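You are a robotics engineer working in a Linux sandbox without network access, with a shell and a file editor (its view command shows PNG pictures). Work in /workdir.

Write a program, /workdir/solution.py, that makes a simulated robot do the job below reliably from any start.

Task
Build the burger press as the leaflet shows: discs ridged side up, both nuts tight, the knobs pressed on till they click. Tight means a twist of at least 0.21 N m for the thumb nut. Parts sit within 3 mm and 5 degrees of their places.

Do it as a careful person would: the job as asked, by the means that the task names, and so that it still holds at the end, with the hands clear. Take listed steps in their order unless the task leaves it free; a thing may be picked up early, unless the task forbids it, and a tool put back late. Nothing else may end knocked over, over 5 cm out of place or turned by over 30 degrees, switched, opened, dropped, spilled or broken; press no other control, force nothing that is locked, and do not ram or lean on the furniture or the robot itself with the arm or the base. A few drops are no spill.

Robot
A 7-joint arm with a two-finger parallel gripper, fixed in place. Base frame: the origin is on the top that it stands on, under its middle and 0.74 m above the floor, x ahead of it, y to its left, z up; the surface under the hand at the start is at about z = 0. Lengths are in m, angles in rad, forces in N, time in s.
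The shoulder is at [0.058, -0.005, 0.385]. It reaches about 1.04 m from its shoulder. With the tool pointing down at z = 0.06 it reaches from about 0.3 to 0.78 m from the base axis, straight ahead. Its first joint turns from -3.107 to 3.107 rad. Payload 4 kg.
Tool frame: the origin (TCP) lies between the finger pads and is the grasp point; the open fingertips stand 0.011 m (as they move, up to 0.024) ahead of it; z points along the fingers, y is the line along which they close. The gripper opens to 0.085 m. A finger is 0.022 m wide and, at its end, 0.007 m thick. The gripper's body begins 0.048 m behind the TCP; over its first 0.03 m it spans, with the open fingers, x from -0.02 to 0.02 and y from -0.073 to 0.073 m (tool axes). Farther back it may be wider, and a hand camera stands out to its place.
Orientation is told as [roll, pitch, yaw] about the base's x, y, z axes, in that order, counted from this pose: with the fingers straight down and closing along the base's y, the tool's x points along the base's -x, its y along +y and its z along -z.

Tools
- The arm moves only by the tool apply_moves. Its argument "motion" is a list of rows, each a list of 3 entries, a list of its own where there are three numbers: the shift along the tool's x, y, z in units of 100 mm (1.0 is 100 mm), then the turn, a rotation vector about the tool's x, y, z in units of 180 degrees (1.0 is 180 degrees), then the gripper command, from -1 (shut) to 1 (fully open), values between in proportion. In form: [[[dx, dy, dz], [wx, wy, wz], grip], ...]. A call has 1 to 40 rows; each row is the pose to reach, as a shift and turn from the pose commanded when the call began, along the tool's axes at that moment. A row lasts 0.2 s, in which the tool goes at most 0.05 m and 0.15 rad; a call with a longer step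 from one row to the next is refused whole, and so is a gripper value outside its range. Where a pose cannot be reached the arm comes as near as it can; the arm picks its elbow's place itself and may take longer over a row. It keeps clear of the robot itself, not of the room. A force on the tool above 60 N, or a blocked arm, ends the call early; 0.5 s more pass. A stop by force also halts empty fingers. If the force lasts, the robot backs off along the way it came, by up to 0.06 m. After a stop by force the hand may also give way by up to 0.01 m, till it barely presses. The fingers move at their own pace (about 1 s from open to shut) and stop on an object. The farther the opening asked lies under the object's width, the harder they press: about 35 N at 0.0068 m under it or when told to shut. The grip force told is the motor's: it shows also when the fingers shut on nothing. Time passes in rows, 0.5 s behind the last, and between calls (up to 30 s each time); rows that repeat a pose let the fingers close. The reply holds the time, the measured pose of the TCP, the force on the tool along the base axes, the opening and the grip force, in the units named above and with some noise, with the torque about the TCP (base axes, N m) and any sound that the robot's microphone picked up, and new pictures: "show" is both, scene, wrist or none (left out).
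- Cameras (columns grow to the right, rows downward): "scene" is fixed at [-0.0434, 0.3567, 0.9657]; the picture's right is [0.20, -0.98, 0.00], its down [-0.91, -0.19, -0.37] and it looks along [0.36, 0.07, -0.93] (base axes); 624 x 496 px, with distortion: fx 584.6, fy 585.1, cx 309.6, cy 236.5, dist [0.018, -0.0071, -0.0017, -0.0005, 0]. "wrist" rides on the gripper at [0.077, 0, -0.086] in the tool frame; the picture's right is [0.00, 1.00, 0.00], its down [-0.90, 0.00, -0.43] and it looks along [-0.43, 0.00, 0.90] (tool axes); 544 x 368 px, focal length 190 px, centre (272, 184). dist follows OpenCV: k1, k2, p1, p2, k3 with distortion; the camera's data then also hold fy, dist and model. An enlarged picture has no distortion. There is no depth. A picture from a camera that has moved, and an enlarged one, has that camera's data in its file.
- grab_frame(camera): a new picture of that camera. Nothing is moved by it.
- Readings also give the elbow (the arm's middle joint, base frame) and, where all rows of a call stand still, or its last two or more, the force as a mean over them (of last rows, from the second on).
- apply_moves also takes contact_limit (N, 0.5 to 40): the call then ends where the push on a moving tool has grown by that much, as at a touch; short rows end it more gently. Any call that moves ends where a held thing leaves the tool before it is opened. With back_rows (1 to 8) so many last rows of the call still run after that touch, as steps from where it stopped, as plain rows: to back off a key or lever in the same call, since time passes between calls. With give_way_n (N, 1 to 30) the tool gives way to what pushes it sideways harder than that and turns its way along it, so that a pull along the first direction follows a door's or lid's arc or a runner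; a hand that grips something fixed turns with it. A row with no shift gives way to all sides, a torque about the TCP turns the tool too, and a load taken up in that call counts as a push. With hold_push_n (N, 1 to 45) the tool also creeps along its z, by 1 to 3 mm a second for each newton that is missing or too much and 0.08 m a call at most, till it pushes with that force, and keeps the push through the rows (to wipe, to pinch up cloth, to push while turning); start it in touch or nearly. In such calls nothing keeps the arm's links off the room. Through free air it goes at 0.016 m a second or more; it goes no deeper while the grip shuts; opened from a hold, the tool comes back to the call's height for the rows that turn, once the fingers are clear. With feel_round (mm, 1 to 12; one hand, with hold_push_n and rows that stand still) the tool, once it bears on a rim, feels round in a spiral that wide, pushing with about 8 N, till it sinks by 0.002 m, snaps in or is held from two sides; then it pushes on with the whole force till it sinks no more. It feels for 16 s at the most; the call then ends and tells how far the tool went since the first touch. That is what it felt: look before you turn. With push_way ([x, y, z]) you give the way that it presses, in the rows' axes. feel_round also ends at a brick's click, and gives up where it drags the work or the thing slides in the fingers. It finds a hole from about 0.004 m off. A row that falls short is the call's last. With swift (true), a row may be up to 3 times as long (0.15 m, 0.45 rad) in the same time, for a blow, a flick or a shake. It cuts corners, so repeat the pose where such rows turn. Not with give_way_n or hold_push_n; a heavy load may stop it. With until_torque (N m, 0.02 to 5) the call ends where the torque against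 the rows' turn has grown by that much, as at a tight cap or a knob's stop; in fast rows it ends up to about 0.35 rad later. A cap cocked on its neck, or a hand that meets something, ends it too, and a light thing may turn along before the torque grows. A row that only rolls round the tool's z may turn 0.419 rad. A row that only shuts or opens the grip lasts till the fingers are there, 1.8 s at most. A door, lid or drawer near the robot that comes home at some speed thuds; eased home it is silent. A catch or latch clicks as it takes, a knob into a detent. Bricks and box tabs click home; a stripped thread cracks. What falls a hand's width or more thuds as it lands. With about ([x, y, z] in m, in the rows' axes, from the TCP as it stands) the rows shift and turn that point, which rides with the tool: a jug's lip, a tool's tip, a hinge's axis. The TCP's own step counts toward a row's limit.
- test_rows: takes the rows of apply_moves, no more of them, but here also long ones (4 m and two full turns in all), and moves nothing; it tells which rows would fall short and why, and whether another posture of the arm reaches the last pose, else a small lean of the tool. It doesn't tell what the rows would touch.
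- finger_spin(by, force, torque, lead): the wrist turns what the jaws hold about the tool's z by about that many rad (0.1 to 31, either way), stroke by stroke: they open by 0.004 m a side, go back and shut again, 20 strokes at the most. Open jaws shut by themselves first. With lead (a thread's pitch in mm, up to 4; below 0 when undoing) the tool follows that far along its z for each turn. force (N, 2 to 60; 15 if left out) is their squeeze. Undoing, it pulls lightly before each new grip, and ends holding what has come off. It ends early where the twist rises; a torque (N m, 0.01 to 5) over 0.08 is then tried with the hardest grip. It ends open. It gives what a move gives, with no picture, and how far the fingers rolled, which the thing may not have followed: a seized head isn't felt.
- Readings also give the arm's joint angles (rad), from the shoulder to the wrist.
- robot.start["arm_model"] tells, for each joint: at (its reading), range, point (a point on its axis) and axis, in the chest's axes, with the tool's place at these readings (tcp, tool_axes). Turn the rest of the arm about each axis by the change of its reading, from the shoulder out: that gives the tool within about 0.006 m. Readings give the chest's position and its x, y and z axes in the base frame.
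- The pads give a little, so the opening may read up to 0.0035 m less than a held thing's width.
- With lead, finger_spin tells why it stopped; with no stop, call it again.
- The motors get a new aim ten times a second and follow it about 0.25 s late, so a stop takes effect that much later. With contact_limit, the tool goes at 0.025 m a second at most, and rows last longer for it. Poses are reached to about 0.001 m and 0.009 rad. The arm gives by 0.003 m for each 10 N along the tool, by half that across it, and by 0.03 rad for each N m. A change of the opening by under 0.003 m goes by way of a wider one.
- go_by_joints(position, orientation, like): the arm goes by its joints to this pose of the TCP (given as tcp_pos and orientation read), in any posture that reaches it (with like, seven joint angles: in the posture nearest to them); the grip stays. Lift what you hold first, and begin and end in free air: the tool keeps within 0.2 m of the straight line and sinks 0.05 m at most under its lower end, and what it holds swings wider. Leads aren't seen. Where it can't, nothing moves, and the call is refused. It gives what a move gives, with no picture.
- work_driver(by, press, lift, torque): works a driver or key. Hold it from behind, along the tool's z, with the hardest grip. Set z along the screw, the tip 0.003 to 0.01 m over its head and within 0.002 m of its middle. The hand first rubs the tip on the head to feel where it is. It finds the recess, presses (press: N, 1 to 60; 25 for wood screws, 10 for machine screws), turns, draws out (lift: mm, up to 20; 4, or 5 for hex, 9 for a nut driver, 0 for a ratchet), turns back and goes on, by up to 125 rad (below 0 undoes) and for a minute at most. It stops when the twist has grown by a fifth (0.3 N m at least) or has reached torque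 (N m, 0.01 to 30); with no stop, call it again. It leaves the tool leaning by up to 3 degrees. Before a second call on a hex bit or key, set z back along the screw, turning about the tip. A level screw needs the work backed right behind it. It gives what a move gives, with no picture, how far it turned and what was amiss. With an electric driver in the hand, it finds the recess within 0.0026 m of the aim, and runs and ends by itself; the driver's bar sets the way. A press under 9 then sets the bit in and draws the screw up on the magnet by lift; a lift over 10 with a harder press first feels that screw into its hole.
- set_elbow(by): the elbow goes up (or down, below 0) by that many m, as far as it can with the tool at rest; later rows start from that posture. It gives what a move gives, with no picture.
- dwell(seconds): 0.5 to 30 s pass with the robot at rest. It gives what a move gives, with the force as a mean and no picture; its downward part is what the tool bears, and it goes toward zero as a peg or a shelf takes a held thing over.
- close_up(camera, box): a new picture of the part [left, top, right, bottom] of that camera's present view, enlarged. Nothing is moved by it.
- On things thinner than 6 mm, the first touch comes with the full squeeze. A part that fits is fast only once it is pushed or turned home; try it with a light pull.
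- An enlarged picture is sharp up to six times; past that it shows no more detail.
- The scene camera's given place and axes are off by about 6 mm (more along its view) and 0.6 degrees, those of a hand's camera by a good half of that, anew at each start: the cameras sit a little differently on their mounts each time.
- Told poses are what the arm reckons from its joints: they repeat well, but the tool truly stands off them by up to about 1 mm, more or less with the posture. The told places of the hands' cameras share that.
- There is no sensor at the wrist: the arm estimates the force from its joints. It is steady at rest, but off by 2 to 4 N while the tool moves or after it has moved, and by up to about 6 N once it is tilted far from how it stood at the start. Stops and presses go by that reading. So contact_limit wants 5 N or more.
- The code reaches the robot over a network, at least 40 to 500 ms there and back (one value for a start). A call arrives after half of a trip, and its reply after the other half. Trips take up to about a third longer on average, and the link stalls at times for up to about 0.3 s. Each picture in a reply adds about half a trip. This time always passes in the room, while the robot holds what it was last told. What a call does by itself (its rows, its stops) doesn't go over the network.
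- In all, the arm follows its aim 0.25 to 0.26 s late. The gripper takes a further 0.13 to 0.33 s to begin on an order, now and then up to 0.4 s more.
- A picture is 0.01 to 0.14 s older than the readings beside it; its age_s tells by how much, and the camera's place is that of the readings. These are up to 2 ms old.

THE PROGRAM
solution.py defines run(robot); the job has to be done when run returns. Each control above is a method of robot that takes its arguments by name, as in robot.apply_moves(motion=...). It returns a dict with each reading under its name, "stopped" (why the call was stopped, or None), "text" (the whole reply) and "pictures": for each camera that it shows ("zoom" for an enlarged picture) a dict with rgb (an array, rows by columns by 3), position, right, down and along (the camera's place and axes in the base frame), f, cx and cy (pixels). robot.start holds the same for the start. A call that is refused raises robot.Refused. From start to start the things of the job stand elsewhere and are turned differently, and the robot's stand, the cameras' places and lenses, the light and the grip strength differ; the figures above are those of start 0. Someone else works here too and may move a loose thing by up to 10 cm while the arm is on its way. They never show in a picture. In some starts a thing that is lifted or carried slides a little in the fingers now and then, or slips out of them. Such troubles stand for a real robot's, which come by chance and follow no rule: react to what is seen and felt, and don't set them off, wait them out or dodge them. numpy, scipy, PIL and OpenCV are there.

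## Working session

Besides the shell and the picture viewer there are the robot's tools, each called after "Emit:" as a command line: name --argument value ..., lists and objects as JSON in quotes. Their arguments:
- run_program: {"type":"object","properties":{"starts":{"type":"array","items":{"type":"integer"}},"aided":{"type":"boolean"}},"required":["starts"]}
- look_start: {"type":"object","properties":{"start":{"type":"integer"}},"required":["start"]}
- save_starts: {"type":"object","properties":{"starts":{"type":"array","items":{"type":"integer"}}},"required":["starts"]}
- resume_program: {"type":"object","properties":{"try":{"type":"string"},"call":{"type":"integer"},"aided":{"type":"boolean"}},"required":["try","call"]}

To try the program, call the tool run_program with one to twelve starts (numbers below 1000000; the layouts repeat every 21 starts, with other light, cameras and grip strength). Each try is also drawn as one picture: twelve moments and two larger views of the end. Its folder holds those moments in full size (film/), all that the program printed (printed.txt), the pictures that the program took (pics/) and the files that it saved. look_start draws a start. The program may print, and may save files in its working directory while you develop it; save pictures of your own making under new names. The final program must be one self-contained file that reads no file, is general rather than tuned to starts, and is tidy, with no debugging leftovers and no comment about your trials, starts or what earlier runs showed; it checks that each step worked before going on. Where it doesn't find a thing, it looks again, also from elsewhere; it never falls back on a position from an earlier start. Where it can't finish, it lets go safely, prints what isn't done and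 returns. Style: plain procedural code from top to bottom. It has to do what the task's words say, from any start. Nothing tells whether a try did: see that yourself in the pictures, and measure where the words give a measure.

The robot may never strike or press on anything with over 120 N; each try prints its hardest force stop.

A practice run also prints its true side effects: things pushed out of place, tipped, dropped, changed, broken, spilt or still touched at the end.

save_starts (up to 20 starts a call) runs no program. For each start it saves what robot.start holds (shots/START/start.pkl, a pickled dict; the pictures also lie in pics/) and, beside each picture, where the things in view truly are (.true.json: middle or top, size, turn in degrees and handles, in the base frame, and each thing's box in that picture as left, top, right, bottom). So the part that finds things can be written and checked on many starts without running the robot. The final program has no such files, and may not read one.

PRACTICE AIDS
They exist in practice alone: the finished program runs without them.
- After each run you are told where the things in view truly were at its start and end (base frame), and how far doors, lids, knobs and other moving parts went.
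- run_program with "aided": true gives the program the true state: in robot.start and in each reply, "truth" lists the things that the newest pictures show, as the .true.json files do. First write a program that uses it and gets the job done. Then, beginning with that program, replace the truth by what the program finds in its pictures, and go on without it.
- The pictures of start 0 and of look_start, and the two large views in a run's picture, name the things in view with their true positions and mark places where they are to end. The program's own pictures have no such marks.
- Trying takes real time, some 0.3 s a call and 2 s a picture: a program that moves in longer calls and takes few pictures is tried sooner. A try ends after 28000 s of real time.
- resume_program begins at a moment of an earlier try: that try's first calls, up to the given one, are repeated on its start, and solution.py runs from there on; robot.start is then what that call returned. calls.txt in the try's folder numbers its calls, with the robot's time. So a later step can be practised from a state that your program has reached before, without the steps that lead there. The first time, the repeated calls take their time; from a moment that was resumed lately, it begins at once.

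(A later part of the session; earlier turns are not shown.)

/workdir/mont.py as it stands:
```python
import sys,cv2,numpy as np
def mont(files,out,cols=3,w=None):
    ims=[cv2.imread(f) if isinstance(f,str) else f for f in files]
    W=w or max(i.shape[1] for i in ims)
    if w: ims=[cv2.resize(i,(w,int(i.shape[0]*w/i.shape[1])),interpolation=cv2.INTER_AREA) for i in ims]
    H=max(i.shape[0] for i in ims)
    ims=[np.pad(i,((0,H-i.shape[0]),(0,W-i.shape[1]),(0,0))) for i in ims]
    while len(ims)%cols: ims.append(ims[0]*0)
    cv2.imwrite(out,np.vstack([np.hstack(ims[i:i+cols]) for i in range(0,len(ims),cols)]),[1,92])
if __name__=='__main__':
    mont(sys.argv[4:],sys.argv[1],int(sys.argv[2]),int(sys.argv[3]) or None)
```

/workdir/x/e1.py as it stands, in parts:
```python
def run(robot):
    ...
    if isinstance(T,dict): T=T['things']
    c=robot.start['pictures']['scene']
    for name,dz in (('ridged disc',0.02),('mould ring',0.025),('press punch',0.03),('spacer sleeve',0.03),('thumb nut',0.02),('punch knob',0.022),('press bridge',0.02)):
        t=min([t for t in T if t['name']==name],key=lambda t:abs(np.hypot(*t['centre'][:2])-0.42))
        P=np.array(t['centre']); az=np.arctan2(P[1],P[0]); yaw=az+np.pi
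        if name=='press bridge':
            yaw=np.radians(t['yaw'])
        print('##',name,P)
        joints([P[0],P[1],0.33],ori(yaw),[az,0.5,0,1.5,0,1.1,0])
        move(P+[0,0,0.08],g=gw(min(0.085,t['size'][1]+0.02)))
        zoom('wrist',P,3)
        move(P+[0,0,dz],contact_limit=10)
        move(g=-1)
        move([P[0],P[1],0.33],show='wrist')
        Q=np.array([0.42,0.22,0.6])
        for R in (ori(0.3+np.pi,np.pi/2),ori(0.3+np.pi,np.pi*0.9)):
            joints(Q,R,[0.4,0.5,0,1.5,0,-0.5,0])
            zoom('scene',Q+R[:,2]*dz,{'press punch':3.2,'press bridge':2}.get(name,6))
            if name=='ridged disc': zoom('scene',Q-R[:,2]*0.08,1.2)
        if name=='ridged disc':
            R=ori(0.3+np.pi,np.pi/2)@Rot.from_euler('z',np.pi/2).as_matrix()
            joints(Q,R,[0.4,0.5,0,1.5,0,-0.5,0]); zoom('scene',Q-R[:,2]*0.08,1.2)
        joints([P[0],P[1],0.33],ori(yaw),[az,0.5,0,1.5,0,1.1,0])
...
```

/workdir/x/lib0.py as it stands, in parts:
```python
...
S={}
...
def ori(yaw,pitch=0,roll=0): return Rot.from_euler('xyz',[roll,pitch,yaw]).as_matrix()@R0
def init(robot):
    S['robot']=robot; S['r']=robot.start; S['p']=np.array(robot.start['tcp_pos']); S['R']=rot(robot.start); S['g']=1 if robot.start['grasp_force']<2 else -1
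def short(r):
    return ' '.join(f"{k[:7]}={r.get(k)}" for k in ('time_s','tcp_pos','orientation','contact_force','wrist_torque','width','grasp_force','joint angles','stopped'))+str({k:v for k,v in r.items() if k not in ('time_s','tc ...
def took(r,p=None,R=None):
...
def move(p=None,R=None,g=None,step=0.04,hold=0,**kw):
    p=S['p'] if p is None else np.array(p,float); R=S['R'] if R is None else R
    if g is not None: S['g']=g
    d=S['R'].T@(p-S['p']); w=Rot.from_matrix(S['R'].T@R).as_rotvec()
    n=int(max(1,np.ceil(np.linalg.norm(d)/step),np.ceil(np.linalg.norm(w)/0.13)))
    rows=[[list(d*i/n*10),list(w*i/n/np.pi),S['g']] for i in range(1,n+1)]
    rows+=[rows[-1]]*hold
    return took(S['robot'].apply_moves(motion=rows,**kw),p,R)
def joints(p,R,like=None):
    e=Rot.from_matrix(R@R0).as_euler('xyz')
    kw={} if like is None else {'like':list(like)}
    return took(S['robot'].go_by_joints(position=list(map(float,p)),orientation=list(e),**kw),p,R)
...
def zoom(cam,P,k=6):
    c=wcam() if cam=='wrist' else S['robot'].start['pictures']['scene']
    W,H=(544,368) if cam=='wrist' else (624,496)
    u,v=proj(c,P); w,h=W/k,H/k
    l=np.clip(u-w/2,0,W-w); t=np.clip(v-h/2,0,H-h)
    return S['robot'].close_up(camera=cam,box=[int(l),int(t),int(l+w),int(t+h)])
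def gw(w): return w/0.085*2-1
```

Emit:
run_program --starts '[11]' --aided true

```text
start 11: the program crashed; ended at 24 s after 10 calls; force stops 0; side effects: press disc is still touched; picture: runs/005_start11/film.png
truly, at the start (base frame, m): press base middle [0.381, 0.035, 0.051], turned -136.0 degrees; ridged disc middle [0.586, 0.286, 0.014], turned -135.0 degrees; mould ring middle [0.649, 0.222, 0.026], turned -135.0 degrees; press punch middle [0.751, 0.188, 0.058], turned 138.0 degrees; spacer sleeve middle [0.159, -0.314, 0.032], turned 43.0 degrees; ridged disc middle [0.416, 0.236, 0.006], turned -120.0 degrees; mould ring middle [0.527, 0.169, 0.026], turned -154.0 degrees; press punch middle [0.594, 0.1, 0.058], turned -169.0 degrees; spacer sleeve middle [0.299, -0.1, 0.032], turned 70.0 degrees; press bridge middle [0.474, -0.03, 0.006], turned -124.0 degrees; thumb nut middle [0.129, -0.279, 0.017], turned 151.0 degrees; punch knob middle [0.156, -0.1, 0.023], turned -84.0 degrees; thumb nut middle [0.236, -0.258, 0.017], turned 169.0 degrees; punch knob middle [0.377, -0.307, 0.015], turned -70.0 degrees; press leaflet middle [0.627, -0.173, 0.133], turned -134.0 degrees; press parts board middle [0.223, -0.195, 0.009], turned -135.0 degrees
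truly, at the end (base frame, m): press base middle [0.381, 0.035, 0.051], turned -136.0 degrees; ridged disc middle [0.586, 0.286, 0.014], turned -135.0 degrees; mould ring middle [0.649, 0.222, 0.026], turned -135.0 degrees; press punch middle [0.751, 0.188, 0.058], turned 138.0 degrees; spacer sleeve middle [0.159, -0.314, 0.032], turned 43.0 degrees; ridged disc middle [0.439, 0.226, 0.599], turned -73.0 degrees; mould ring middle [0.527, 0.169, 0.026], turned -154.0 degrees; press punch middle [0.594, 0.1, 0.058], turned -169.0 degrees; press bridge middle [0.474, -0.03, 0.006], turned -124.0 degrees; thumb nut middle [0.129, -0.279, 0.017], turned 151.0 degrees; punch knob middle [0.377, -0.307, 0.015], turned -70.0 degrees
.112, -0.126] stopped=None{}
time_s=9.4 tcp_pos=[0.4162, 0.2361, 0.0858] orienta=[-0.004, -0.002, -2.625] contact=[-2.7, -1.2, -0.7] wrist_t=[0.35, -0.23, 0.11] width=0.0733 grasp_f=0.0 joint a=[0.517, 0.792, -0.091, 1.927, 0.145, 0.431, -0.197] stopped=None{"joints allow a turn about the tool's z of": [4.014, -4.189]}
time_s=12.5 tcp_pos=[0.4159, 0.2362, 0.0258] orienta=[-0.004, 0.0, -2.625] contact=[-1.8, -1.0, 1.8] wrist_t=[0.32, 0.0, 0.15] width=0.0733 grasp_f=0.1 joint a=[0.539, 0.932, -0.059, 1.92, 0.155, 0.295, -0.208] stopped=None{"joints allow a turn about the tool's z of": [4.014, -4.189]}
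time_s=14.6 tcp_pos=[0.4159, 0.2362, 0.0261] orienta=[-0.004, 0.0, -2.625] contact=[-1.7, -0.6, 1.1] wrist_t=[0.25, -0.03, 0.13] width=0.0528 grasp_f=20.7 joint a=[0.539, 0.932, -0.059, 1.92, 0.155, 0.293, -0.208] stopped=None{'mean force': [-1.57, -0.49, 1.28], "joints allow a turn about the tool's z of": [4.014, -4.189]}
time_s=17.6 tcp_pos=[0.417, 0.2359, 0.3293] orienta=[-0.004, 0.0, -2.625] contact=[-0.4, -1.6, -0.5] wrist_t=[0.39, 0.19, 0.02] width=0.0528 grasp_f=20.9 joint a=[0.457, 0.365, -0.166, 1.674, 0.061, 1.11, -0.124] stopped=None{"joints allow a turn about the tool's z of": [4.014, -4.189]}
time_s=23.9 tcp_pos=[0.4203, 0.2201, 0.5994] orienta=[0.805, 1.569, -2.035] contact=[2.9, -3.5, -0.8] wrist_t=[0.16, 0.5, 0.8] width=0.0528 grasp_f=20.9 joint a=[-0.003, -0.38, -0.721, 2.463, -0.677, -0.611, 0.318] stopped=None{}
Traceback (most recent call last):
  File "solution.py", line 62, in run
    joints(Q,R,[0.4,0.5,0,1.5,0,-0.5,0])
    ~~~~~~^^^^^^^^^^^^^^^^^^^^^^^^^^^^^^
  File "solution.py", line 28, in joints
    return took(S['robot'].go_by_joints(position=list(map(float,p)),orientation=list(e),**kw),p,R)
                ~~~~~~~~~~~~~~~~~~~~~~~^^^^^^^^^^^^^^^^^^^^^^^^^^^^^^^^^^^^^^^^^^^^^^^^^^^^^^
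Refused: it found no way there; nothing moved
```

```bash
cd /workdir; python3 - <<'E'
s=open('x/e1.py').read()
a=s.index("        Q=np.array([0.42"); b=s.index("        joints([P[0],P[1],0.33],ori(yaw),[az,0.5,0,1.5,0,1.1,0])\n        move(P+[0,0,dz+0.02])")
s=s[:a]+'''        Q=np.array([0.55,0.2,0.55]); y=0.35+np.pi
        joints(Q,ori(y,1.45),[0.35,0.3,0,2.0,0,-0.5,0])
        k={'press punch':3.2,'press bridge':2}.get(name,6)
        zoom('scene',Q+S['R'][:,2]*dz,k)
        if name=='ridged disc':
            R=S['R']
            zoom('scene',Q-R[:,2]*0.1,1.3)
            move(R=R@Rot.from_euler('z',np.pi/2).as_matrix()); zoom('scene',Q-R[:,2]*0.1,1.3)
            move(R=R)
        Q=np.array([0.42,0.25,0.75])
        try:
            joints(Q,ori(0.53+np.pi,np.pi*0.95),[0.53,0.,0,1.8,0,-1.7,0])
            zoom('scene',Q+S['R'][:,2]*dz,k*0.7)
        except robot.Refused as e: print(e)
        joints([0.55,0.2,0.55],ori(y,1.45),[0.35,0.3,0,2.0,0,-0.5,0])
'''+s[b:]
open('x/e1.py','w').write(s)
E
sed -i "s/not in ('time_s'/not in (\"joints allow a turn about the tool's z of\",'time_s'/" x/lib0.py; cat x/lib0.py x/e1.py > solution.py; head -c 600 runs/005_start11/printed.txt
```

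```text
<class 'list'> [{'name': 'press base', 'centre': [0.381, 0.035, 0.051], 'size': [0.24, 0.1, 0.102], 'yaw': -136.0, 'tilt': 0, 'foot_top_z': [0.0, 0.102]}, {'name': 'ridged disc', 'centre': [0.586, 0.286, 0.014], 'size': [0.053, 0.053, 0.012], 'yaw': -135.0, 'tilt': 0, 'foot_top_z': [0.008, 0.02]}, {'name': 'mould 
## ridged disc [0.416 0.236 0.006]
time_s=7.4 tcp_pos=[0.4161, 0.2366, 0.3302] orienta=[-0.004, 0.0, -2.625] contact=[-1.1, -1.6, -0.1] wrist_t=[0.26, -0.13, 0.05] width=0.0851 grasp_f=0.1 joint a=[0.461, 0.363, -0.164, 1.672, 0.061, 1.112, -0.126] stopped=None{}
time_s=9.4 tcp_pos=[
```

Emit:
run_program --starts '[11]' --aided true

```text
start 11: the program crashed; ended at 126 s after 56 calls; force stops 0; side effects: press spacer is still touched; picture: runs/006_start11/film.png
truly, at the start (base frame, m): press base middle [0.381, 0.035, 0.051], turned -136.0 degrees; ridged disc middle [0.586, 0.286, 0.014], turned -135.0 degrees; mould ring middle [0.649, 0.222, 0.026], turned -135.0 degrees; press punch middle [0.751, 0.188, 0.058], turned 138.0 degrees; spacer sleeve middle [0.159, -0.314, 0.032], turned 43.0 degrees; ridged disc middle [0.416, 0.236, 0.006], turned -120.0 degrees; mould ring middle [0.527, 0.169, 0.026], turned -154.0 degrees; press punch middle [0.594, 0.1, 0.058], turned -169.0 degrees; spacer sleeve middle [0.299, -0.1, 0.032], turned 70.0 degrees; press bridge middle [0.474, -0.03, 0.006], turned -124.0 degrees; thumb nut middle [0.129, -0.279, 0.017], turned 151.0 degrees; punch knob middle [0.156, -0.1, 0.023], turned -84.0 degrees; thumb nut middle [0.236, -0.258, 0.017], turned 169.0 degrees; punch knob middle [0.377, -0.307, 0.015], turned -70.0 degrees; press leaflet middle [0.627, -0.173, 0.133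], turned -134.0 degrees; press parts board middle [0.223, -0.195, 0.009], turned -135.0 degrees
truly, at the end (base frame, m): press base middle [0.381, 0.035, 0.051], turned -136.0 degrees; ridged disc middle [0.586, 0.286, 0.014], turned -135.0 degrees; mould ring middle [0.649, 0.222, 0.026], turned -135.0 degrees; press punch middle [0.751, 0.188, 0.058], turned 138.0 degrees; spacer sleeve middle [0.159, -0.314, 0.3], turned 43.0 degrees; ridged disc middle [0.416, 0.236, 0.006], turned -120.0 degrees; mould ring middle [0.527, 0.169, 0.026], turned -155.0 degrees; press punch middle [0.595, 0.1, 0.058], turned -169.0 degrees; spacer sleeve middle [0.299, -0.1, 0.032], turned 70.0 degrees; press bridge middle [0.474, -0.03, 0.006], turned -124.0 degrees; thumb nut middle [0.129, -0.279, 0.017], turned 151.0 degrees; punch knob middle [0.156, -0.1, 0.023], turned -84.0 degrees; thumb nut middle [0.236, -0.258, 0.017], turned 169.0 degrees; punch knob middle [0.377, -0.307, 0.015], turned -70.0 degrees; press parts board middle [0.223, -0.195, 0.009], turned -135.0 degrees
t=[-1.8, -1.8, 3.2] wrist_t=[0.43, 0.03, -0.05] width=0.0736 grasp_f=0.1 joint a=[0.246, 0.93, 0.108, 1.504, -0.131, 0.71, 0.086] stopped=None{'mean force': [-1.77, -1.72, 3.26]}
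time_s=112.0 tcp_pos=[0.594, 0.0991, 0.3301] orienta=[0.002, 0.003, -2.974] contact=[-0.5, -1.1, 0.7] wrist_t=[0.27, 0.28, -0.16] width=0.0736 grasp_f=0.0 joint a=[0.255, 0.609, 0.131, 1.255, -0.077, 1.279, 0.044] stopped=None{}
## spacer sleeve [ 0.159 -0.314  0.032]
time_s=117.0 tcp_pos=[0.1591, -0.3134, 0.3297] orienta=[-0.003, 0.004, 2.038] contact=[-1.0, 0.1, 0.2] wrist_t=[0.03, -0.01, -0.03] width=0.0736 grasp_f=0.1 joint a=[-1.386, 0.143, -0.129, 1.97, 0.017, 1.026, 0.145] stopped=None{}
time_s=118.8 tcp_pos=[0.1591, -0.3137, 0.1117] orienta=[-0.003, 0.002, 2.038] contact=[-1.3, 0.0, 1.5] wrist_t=[0.24, -0.11, 0.16] width=0.0416 grasp_f=0.1 joint a=[-1.312, 0.632, -0.054, 2.25, 0.106, 0.262, 0.065] stopped=None{}
time_s=121.5 tcp_pos=[0.1594, -0.3137, 0.0616] orienta=[-0.003, 0.004, 2.038] contact=[-0.6, -1.1, 2.4] wrist_t=[0.35, -0.01, 0.17] width=0.0416 grasp_f=0.2 joint a=[-1.288, 0.782, -0.021, 2.258, 0.112, 0.101, 0.058] stopped=None{}
time_s=123.6 tcp_pos=[0.1592, -0.3135, 0.0615] orienta=[-0.003, 0.004, 2.038] contact=[-0.8, -1.1, 2.4] wrist_t=[0.37, 0.0, 0.18] width=0.0211 grasp_f=21.0 joint a=[-1.288, 0.782, -0.021, 2.258, 0.112, 0.099, 0.058] stopped=None{'mean force': [-0.8, -1.12, 2.34]}
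time_s=125.6 tcp_pos=[0.1588, -0.3135, 0.3295] orienta=[0.0, 0.002, 2.037] contact=[1.1, -3.1, -0.8] wrist_t=[0.6, 0.35, -0.09] width=0.0211 grasp_f=20.2 joint a=[-1.386, 0.145, -0.131, 1.97, 0.021, 1.026, 0.141] stopped=None{}
Traceback (most recent call last):
  File "solution.py", line 61, in run
    joints(Q,ori(y,1.45),[0.35,0.3,0,2.0,0,-0.5,0])
    ~~~~~~^^^^^^^^^^^^^^^^^^^^^^^^^^^^^^^^^^^^^^^^^
  File "solution.py", line 28, in joints
    return took(S['robot'].go_by_joints(position=list(map(float,p)),orientation=list(e),**kw),p,R)
                ~~~~~~~~~~~~~~~~~~~~~~~^^^^^^^^^^^^^^^^^^^^^^^^^^^^^^^^^^^^^^^^^^^^^^^^^^^^^^
Refused: it found no way there; nothing moved
```

```bash
cd /workdir; cat > x/e2.py <<'E'
def show(robot,dz,k):
    Q=np.array([0.55,0.2,0.55]); y=0.35+np.pi
    joints([0.45,0.1,0.35],ori(y),[0.35,0.5,0,1.5,0,1.1,0])
    joints(Q,ori(y,1.45),[0.35,0.3,0,2.0,0,-0.5,0])
    zoom('scene',Q+S['R'][:,2]*dz,k)
    Q=np.array([0.42,0.25,0.75])
    try:
        joints(Q,ori(0.53+np.pi,np.pi*0.95),[0.53,0.,0,1.8,0,-1.7,0])
        zoom('scene',Q+S['R'][:,2]*dz,k)
    except robot.Refused as e: print(e)
    joints([0.55,0.2,0.55],ori(y,1.45),[0.35,0.3,0,2.0,0,-0.5,0])
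    joints([0.45,0.1,0.35],ori(y),[0.35,0.5,0,1.5,0,1.1,0])
def run(robot):
    init(robot)
    T=robot.start['truth']
    c=robot.start['pictures']['scene']
    for name,dz in (('thumb nut',0.02),('punch knob',0.027)):
        t=min([t for t in T if t['name']==name],key=lambda t:abs(np.hypot(*t['centre'][:2])-0.42))
        P=np.array(t['centre']); az=np.arctan2(P[1],P[0]); yaw=az+np.pi
        print('##',name,P)
        joints([P[0],P[1],0.33],ori(yaw),[az,0.5,0,1.5,0,1.1,0])
        move(P+[0,0,0.08],g=gw(min(0.085,t['size'][1]+0.02)))
        move(P+[0,0,dz])
        zoom('wrist',P,6)
        move(g=-1)
        move([P[0],P[1],0.33],show='wrist')
        zoom('wrist',S['p']-[0,0,0.02],4)
        show(robot,dz,5)
        joints([P[0],P[1],0.33],ori(yaw),[az,0.5,0,1.5,0,1.1,0])
        move(P+[0,0,dz+0.001])
        move(g=gw(min(0.085,t['size'][1]+0.02)))
        move([P[0],P[1],0.33])
    print(time.time())
    print(' '*1500)
E
cat x/lib0.py x/e2.py > solution.py; python3 mont.py v/a.jpg 4 480 $(ls runs/006_start11/pics/*.png | tail -n +3);  grep -v '^time_s=' runs/006_start11/printed.txt | sed -n 2,20p; head -5 runs/006_start11/calls.txt | cut -c1-200
```

```text
## ridged disc [0.416 0.236 0.006]
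it found no way there; nothing moved
time_s: 41.5
tcp_pos: [0.4157, 0.2362, 0.026]
orientation: [-0.002, -0.002, -2.625]
contact_force: [-1.0, -0.6, 2.5]
wrist_torque: [0.24, -0.19, -0.08]
width: 0.0528
grasp_force: 21.0
joint angles: [0.541, 0.932, -0.059, 1.92, 0.157, 0.295, -0.211]
elbow: [0.3521, 0.1689, 0.636]
joints allow a turn about the tool's z of: [4.014, -4.189]
chest position: [0.0, -0.0, 0.3847]
chest axes: [[1.0, 0.0, 0.0], [0.0, 1.0, 0.0], [0.0, 0.0, 1.0]]
stopped in row 1: the force on the tool changed by as much as was asked; the commanded pose now lies on the row's line, as far along as the tool got
## mould ring [0.527 0.169 0.026]
it found no way there; nothing moved
time_s: 74.5
tcp_pos: [0.5269, 0.1688, 0.0506]
1 7.4 s go_by_joints
2 9.4 s apply_moves
3 9.4 s close_up
4 12.5 s apply_moves
5 14.4 s apply_moves
```

View /workdir/v/a.jpg

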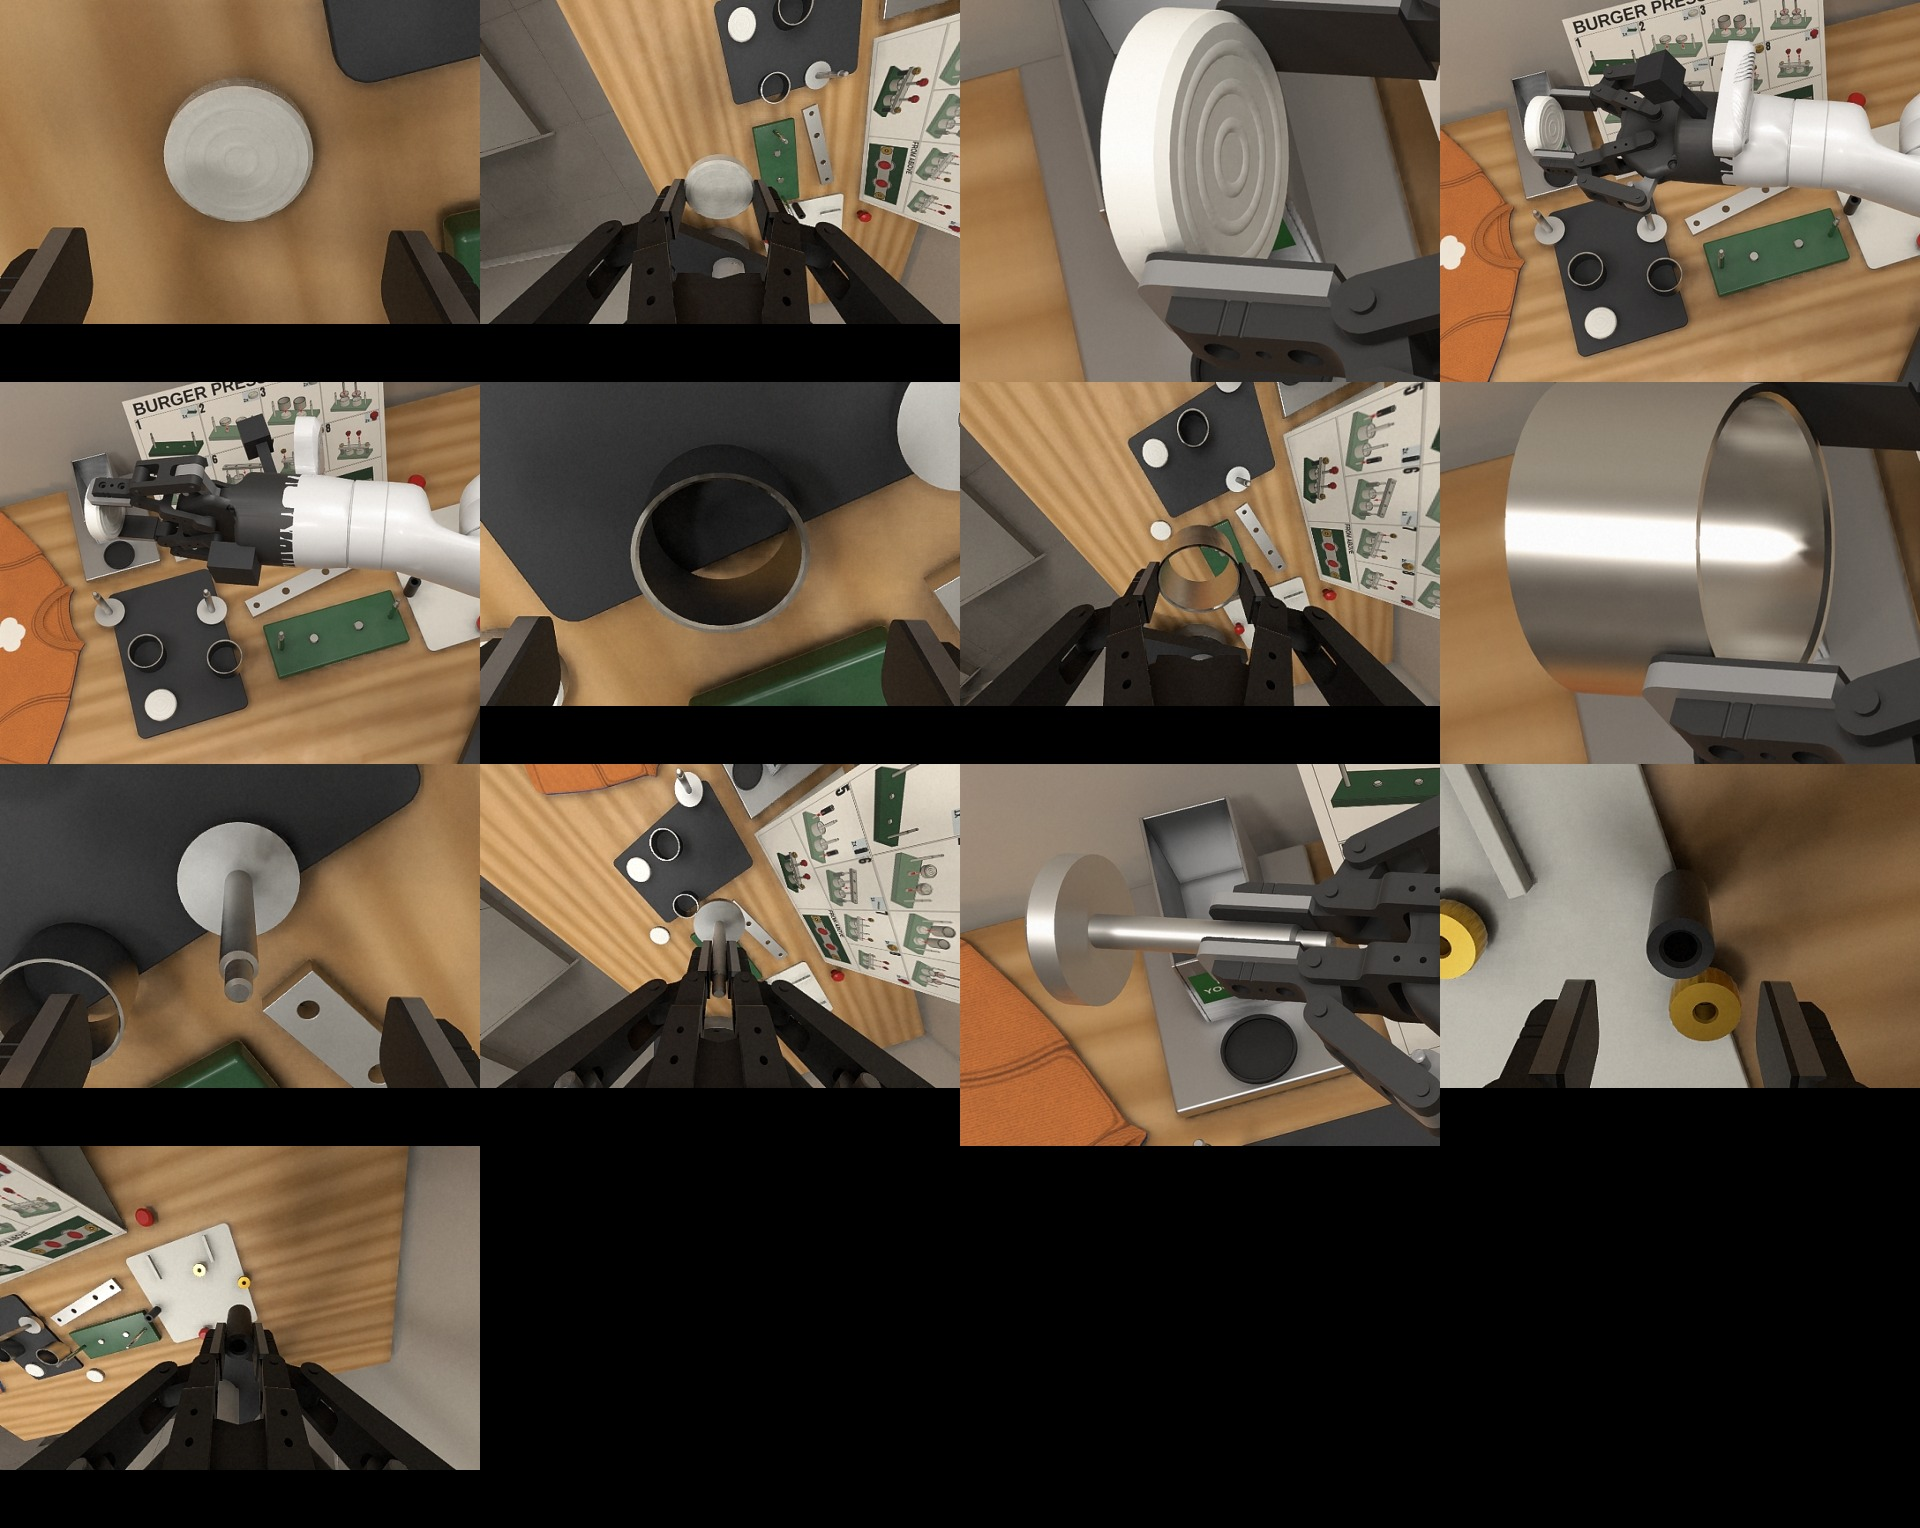

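```bash
cd /workdir; python3 - <<'E'
s=open('x/e2.py').read()
s=s.replace("    print(time.time())\n","""    t=[t for t in T if t['name']=='press base'][0]
    B=np.array(t['centre'])*[1,1,0]; a=np.radians(t['yaw']); ex=np.array([np.cos(a),np.sin(a),0])
    log=[]
    for yaw,off,h in ((a-np.pi/2,0,0.16),(a-np.pi/2,0.1,0.14),(a-np.pi/2,-0.1,0.14),(a,0.04,0.15),(a+0.8,0,0.2),(a-np.pi,-0.04,0.15)):
        joints(B+ex*off+[0,0,h+0.08],ori(yaw),[0,0.5,0,1.5,0,1.1,0])
        move(B+ex*off+[0,0,h],g=1)
        log.append((S['r'],zoom('wrist',B+ex*off+[0,0,0.06 if abs(off)==0.1 else 0.03],{0:2,0.1:3,0.04:4}[abs(off)])))
        if abs(off)==0.1: log.append((S['r'],zoom('wrist',B+ex*off+[0,0,0.09],6)))
    pickle.dump(log,open('log.pkl','wb'))
""")
open('x/e2.py','w').write(s)
E
cat x/lib0.py x/e2.py > solution.py
```

```text
(no output)
```

Emit:
run_program --starts '[11]' --aided true

```text
start 11: the program ran to its end; ended at 111 s after 54 calls; force stops 0; side effects: none; picture: runs/007_start11/film.png
truly, at the start (base frame, m): press base middle [0.381, 0.035, 0.051], turned -136.0 degrees; ridged disc middle [0.586, 0.286, 0.014], turned -135.0 degrees; mould ring middle [0.649, 0.222, 0.026], turned -135.0 degrees; press punch middle [0.751, 0.188, 0.058], turned 138.0 degrees; spacer sleeve middle [0.159, -0.314, 0.032], turned 43.0 degrees; ridged disc middle [0.416, 0.236, 0.006], turned -120.0 degrees; mould ring middle [0.527, 0.169, 0.026], turned -154.0 degrees; press punch middle [0.594, 0.1, 0.058], turned -169.0 degrees; spacer sleeve middle [0.299, -0.1, 0.032], turned 70.0 degrees; press bridge middle [0.474, -0.03, 0.006], turned -124.0 degrees; thumb nut middle [0.129, -0.279, 0.017], turned 151.0 degrees; punch knob middle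 [0.156, -0.1, 0.023], turned -84.0 degrees; thumb nut middle [0.236, -0.258, 0.017], turned 169.0 degrees; punch knob middle [0.377, -0.307, 0.015], turned -70.0 degrees; press leaflet middle [0.627, -0.173, 0.133], turned -134.0 degrees; press parts board middle [0.223, -0.195, 0.009], turned -135.0 degrees
truly, at the end (base frame, m): press base middle [0.381, 0.035, 0.051], turned -136.0 degrees; ridged disc middle [0.586, 0.286, 0.014], turned -135.0 degrees; mould ring middle [0.649, 0.222, 0.026], turned -135.0 degrees; press punch middle [0.751, 0.188, 0.058], turned 138.0 degrees; ridged disc middle [0.416, 0.236, 0.006], turned -120.0 degrees; mould ring middle [0.527, 0.169, 0.026], turned -154.0 degrees; press punch middle [0.594, 0.1, 0.058], turned -169.0 degrees; spacer sleeve middle [0.299, -0.1, 0.032], turned 70.0 degrees; press bridge middle [0.474, -0.03, 0.006], turned -124.0 degrees; punch knob middle [0.156, -0.1, 0.023], turned -84.0 degrees; punch knob middle [0.377, -0.307, 0.015], turned -71.0 degrees; mould board middle [0.617, 0.189, 0.004], turned -135.0 degrees; press leaflet middle [0.627, -0.173, 0.133], turned -134.0 degrees; press parts board middle [0.223, -0.195, 0.009], turned -135.0 degrees
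f=0.0 joint a=[-0.162, 0.497, -0.239, 2.339, 0.353, 0.337, 0.387] stopped=None{}
time_s=100.2 tcp_pos=[0.381, 0.0346, 0.2801] orienta=[-0.003, 0.002, -1.573] contact=[-0.1, -1.1, -2.0] wrist_t=[0.4, 0.21, 0.04] width=0.0851 grasp_f=0.2 joint a=[-0.689, 0.375, -1.014, 2.058, 0.4, 0.922, 1.028] stopped=None{}
time_s=101.4 tcp_pos=[0.3816, 0.0351, 0.1995] orienta=[-0.003, 0.002, -1.573] contact=[-0.9, -0.8, 2.1] wrist_t=[0.33, -0.05, 0.02] width=0.0851 grasp_f=0.0 joint a=[-0.499, 0.529, -0.813, 2.176, 0.613, 0.684, 0.829] stopped=None{}
time_s=110.3 tcp_pos=[0.4099, 0.0626, 0.2295] orienta=[0.003, -0.002, 0.771] contact=[-1.7, -2.0, 0.7] wrist_t=[0.5, -0.16, 0.06] width=0.0851 grasp_f=0.1 joint a=[0.876, 0.497, 0.97, 2.089, -0.562, 0.841, -1.939] stopped=None{}
time_s=111.3 tcp_pos=[0.4095, 0.0623, 0.1494] orienta=[0.005, 0.002, 0.773] contact=[-0.6, -1.0, -1.0] wrist_t=[0.22, 0.1, -0.06] width=0.0851 grasp_f=0.1 joint a=[0.712, 0.658, 0.766, 2.162, -0.798, 0.637, -1.74] stopped=None{}
```

```bash
cd /workdir; python3 mont.py v/a.jpg 4 480 $(ls runs/007_start11/pics/*zoom.png)
```

```text
(no output)
```

View /workdir/v/a.jpg

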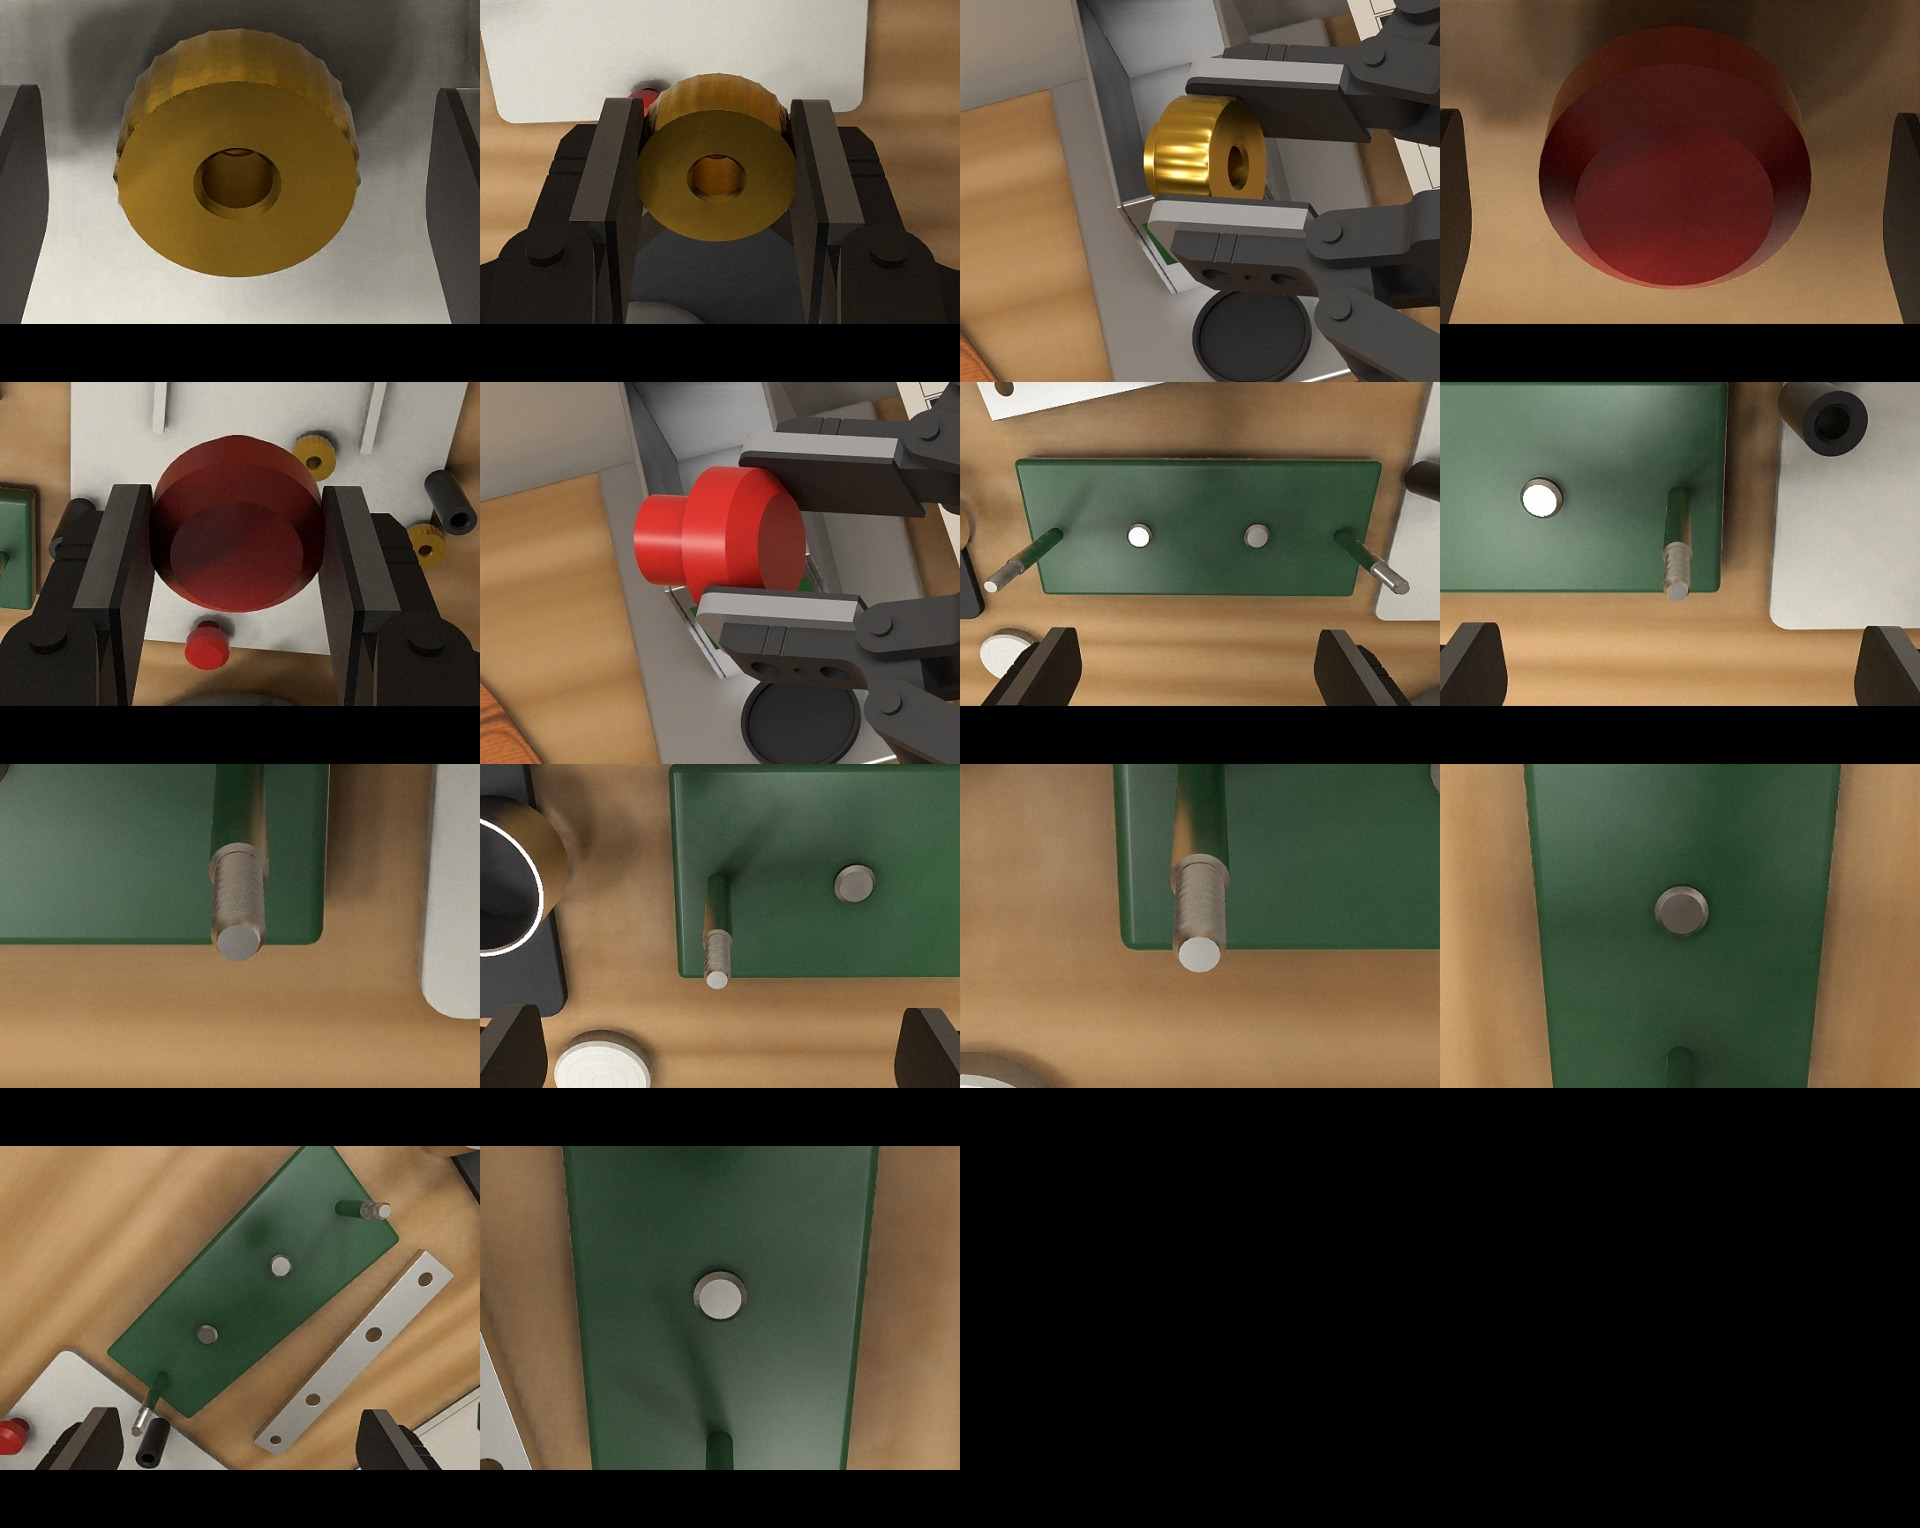

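```bash
cd /workdir; cat > x/kin0.py <<'E'
import pickle,numpy as np
from scipy.spatial.transform import Rotation as Rot
np.set_printoptions(precision=4,suppress=True,linewidth=150)
R0=np.diag([-1.,1,-1])
offs=[]
for s in range(21):
    d=pickle.load(open(f'shots/{s}/start.pkl','rb')); m=d['arm_model']
    P=np.array(m['point']+[m['tcp']]);A=np.array(m['axis']+m['tool_axes'])
    for j in range(7):
        R=Rot.from_rotvec(-A[j]/np.linalg.norm(A[j])*m['at'][j]).as_matrix()
        P[j+1:]=(P[j+1:]-P[j])@R.T+P[j]; A[j+1:]=A[j+1:]@R.T
    c=d['pictures']['wrist']; R=Rot.from_euler('xyz',d['orientation']).as_matrix()@R0
    offs.append(np.r_[(P+d['chest position']).ravel(),A.ravel(),R.T@(c['position']-d['tcp_pos']),R.T@c['right'],R.T@c['along']])
o=np.array(offs); print(np.c_[o.mean(0).reshape(-1,3),o.std(0).reshape(-1,3)])
E
python3 x/kin0.py
cat > x/e3.py <<'E'
def run(robot):
    t0=time.time()
    init(robot)
    B=[t for t in robot.start['truth'] if t['name']=='press base'][0]['centre']
    a0=np.arctan2(B[1],B[0]-0.06)
    log=[]
    move(S['p']*[1,1,0]+[0,0,0.42])
    for da in (0.6,0,-0.6):
        a=a0+da
        joints([0.06+0.34*np.cos(a),0.34*np.sin(a),0.56],ori(a+np.pi,0.36),[a,-0.1,0,1.4,0,1.5,0])
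        move()
        pics=[]
        for i in range(2):
            for j in range(3):
                r=robot.close_up(camera='wrist',box=[j*181,i*122,j*181+182,i*122+123])
                c=dict(r['pictures']['zoom']); c.pop('rgb'); pics.append((c,r['truth']))
        log.append((S['r'],pics))
    pickle.dump((robot.start['truth'],log),open('log.pkl','wb'))
    print(' '*3000,t0,time.time())
E
cat x/lib0.py x/e3.py > solution.py
```

```text
[[ 0.06   -0.      0.2565  0.0001  0.0001  0.0001]
 [ 0.06   -0.0054  0.3848  0.0001  0.0001  0.0001]
 [ 0.06   -0.0118  0.5952  0.0001  0.0001  0.0001]
 [ 0.06   -0.0054  0.8056  0.0001  0.0001  0.0001]
 [ 0.06    0.001   1.014   0.0001  0.0001  0.0001]
 [ 0.06    0.0011  1.12    0.0001  0.0001  0.0001]
 [ 0.06    0.0013  1.2874  0.0001  0.0001  0.0001]
 [ 0.06    0.0013  1.4295  0.0001  0.0001  0.0001]
 [ 0.      0.      1.      0.      0.      0.    ]
 [-0.      1.      0.      0.0001  0.      0.    ]
 [-0.      0.     -1.      0.      0.      0.    ]
 [-0.      1.      0.      0.0001  0.      0.    ]
 [ 0.      0.     -1.      0.0001  0.      0.    ]
 [-0.      1.      0.      0.0001  0.      0.0001]
 [-0.      0.     -1.      0.0001  0.0001  0.    ]
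 [-1.     -0.      0.      0.      0.0001  0.0001]
 [ 0.     -1.     -0.      0.0001  0.      0.0001]
 [ 0.     -0.      1.      0.0001  0.0001  0.    ]
 [ 0.0767 -0.     -0.086   0.0005  0.0005  0.0004]
 [ 0.0002  1.      0.0006  0.0009  0.      0.0009]
 [-0.4304 -0.0004  0.9026  0.001   0.0009  0.0005]]
```

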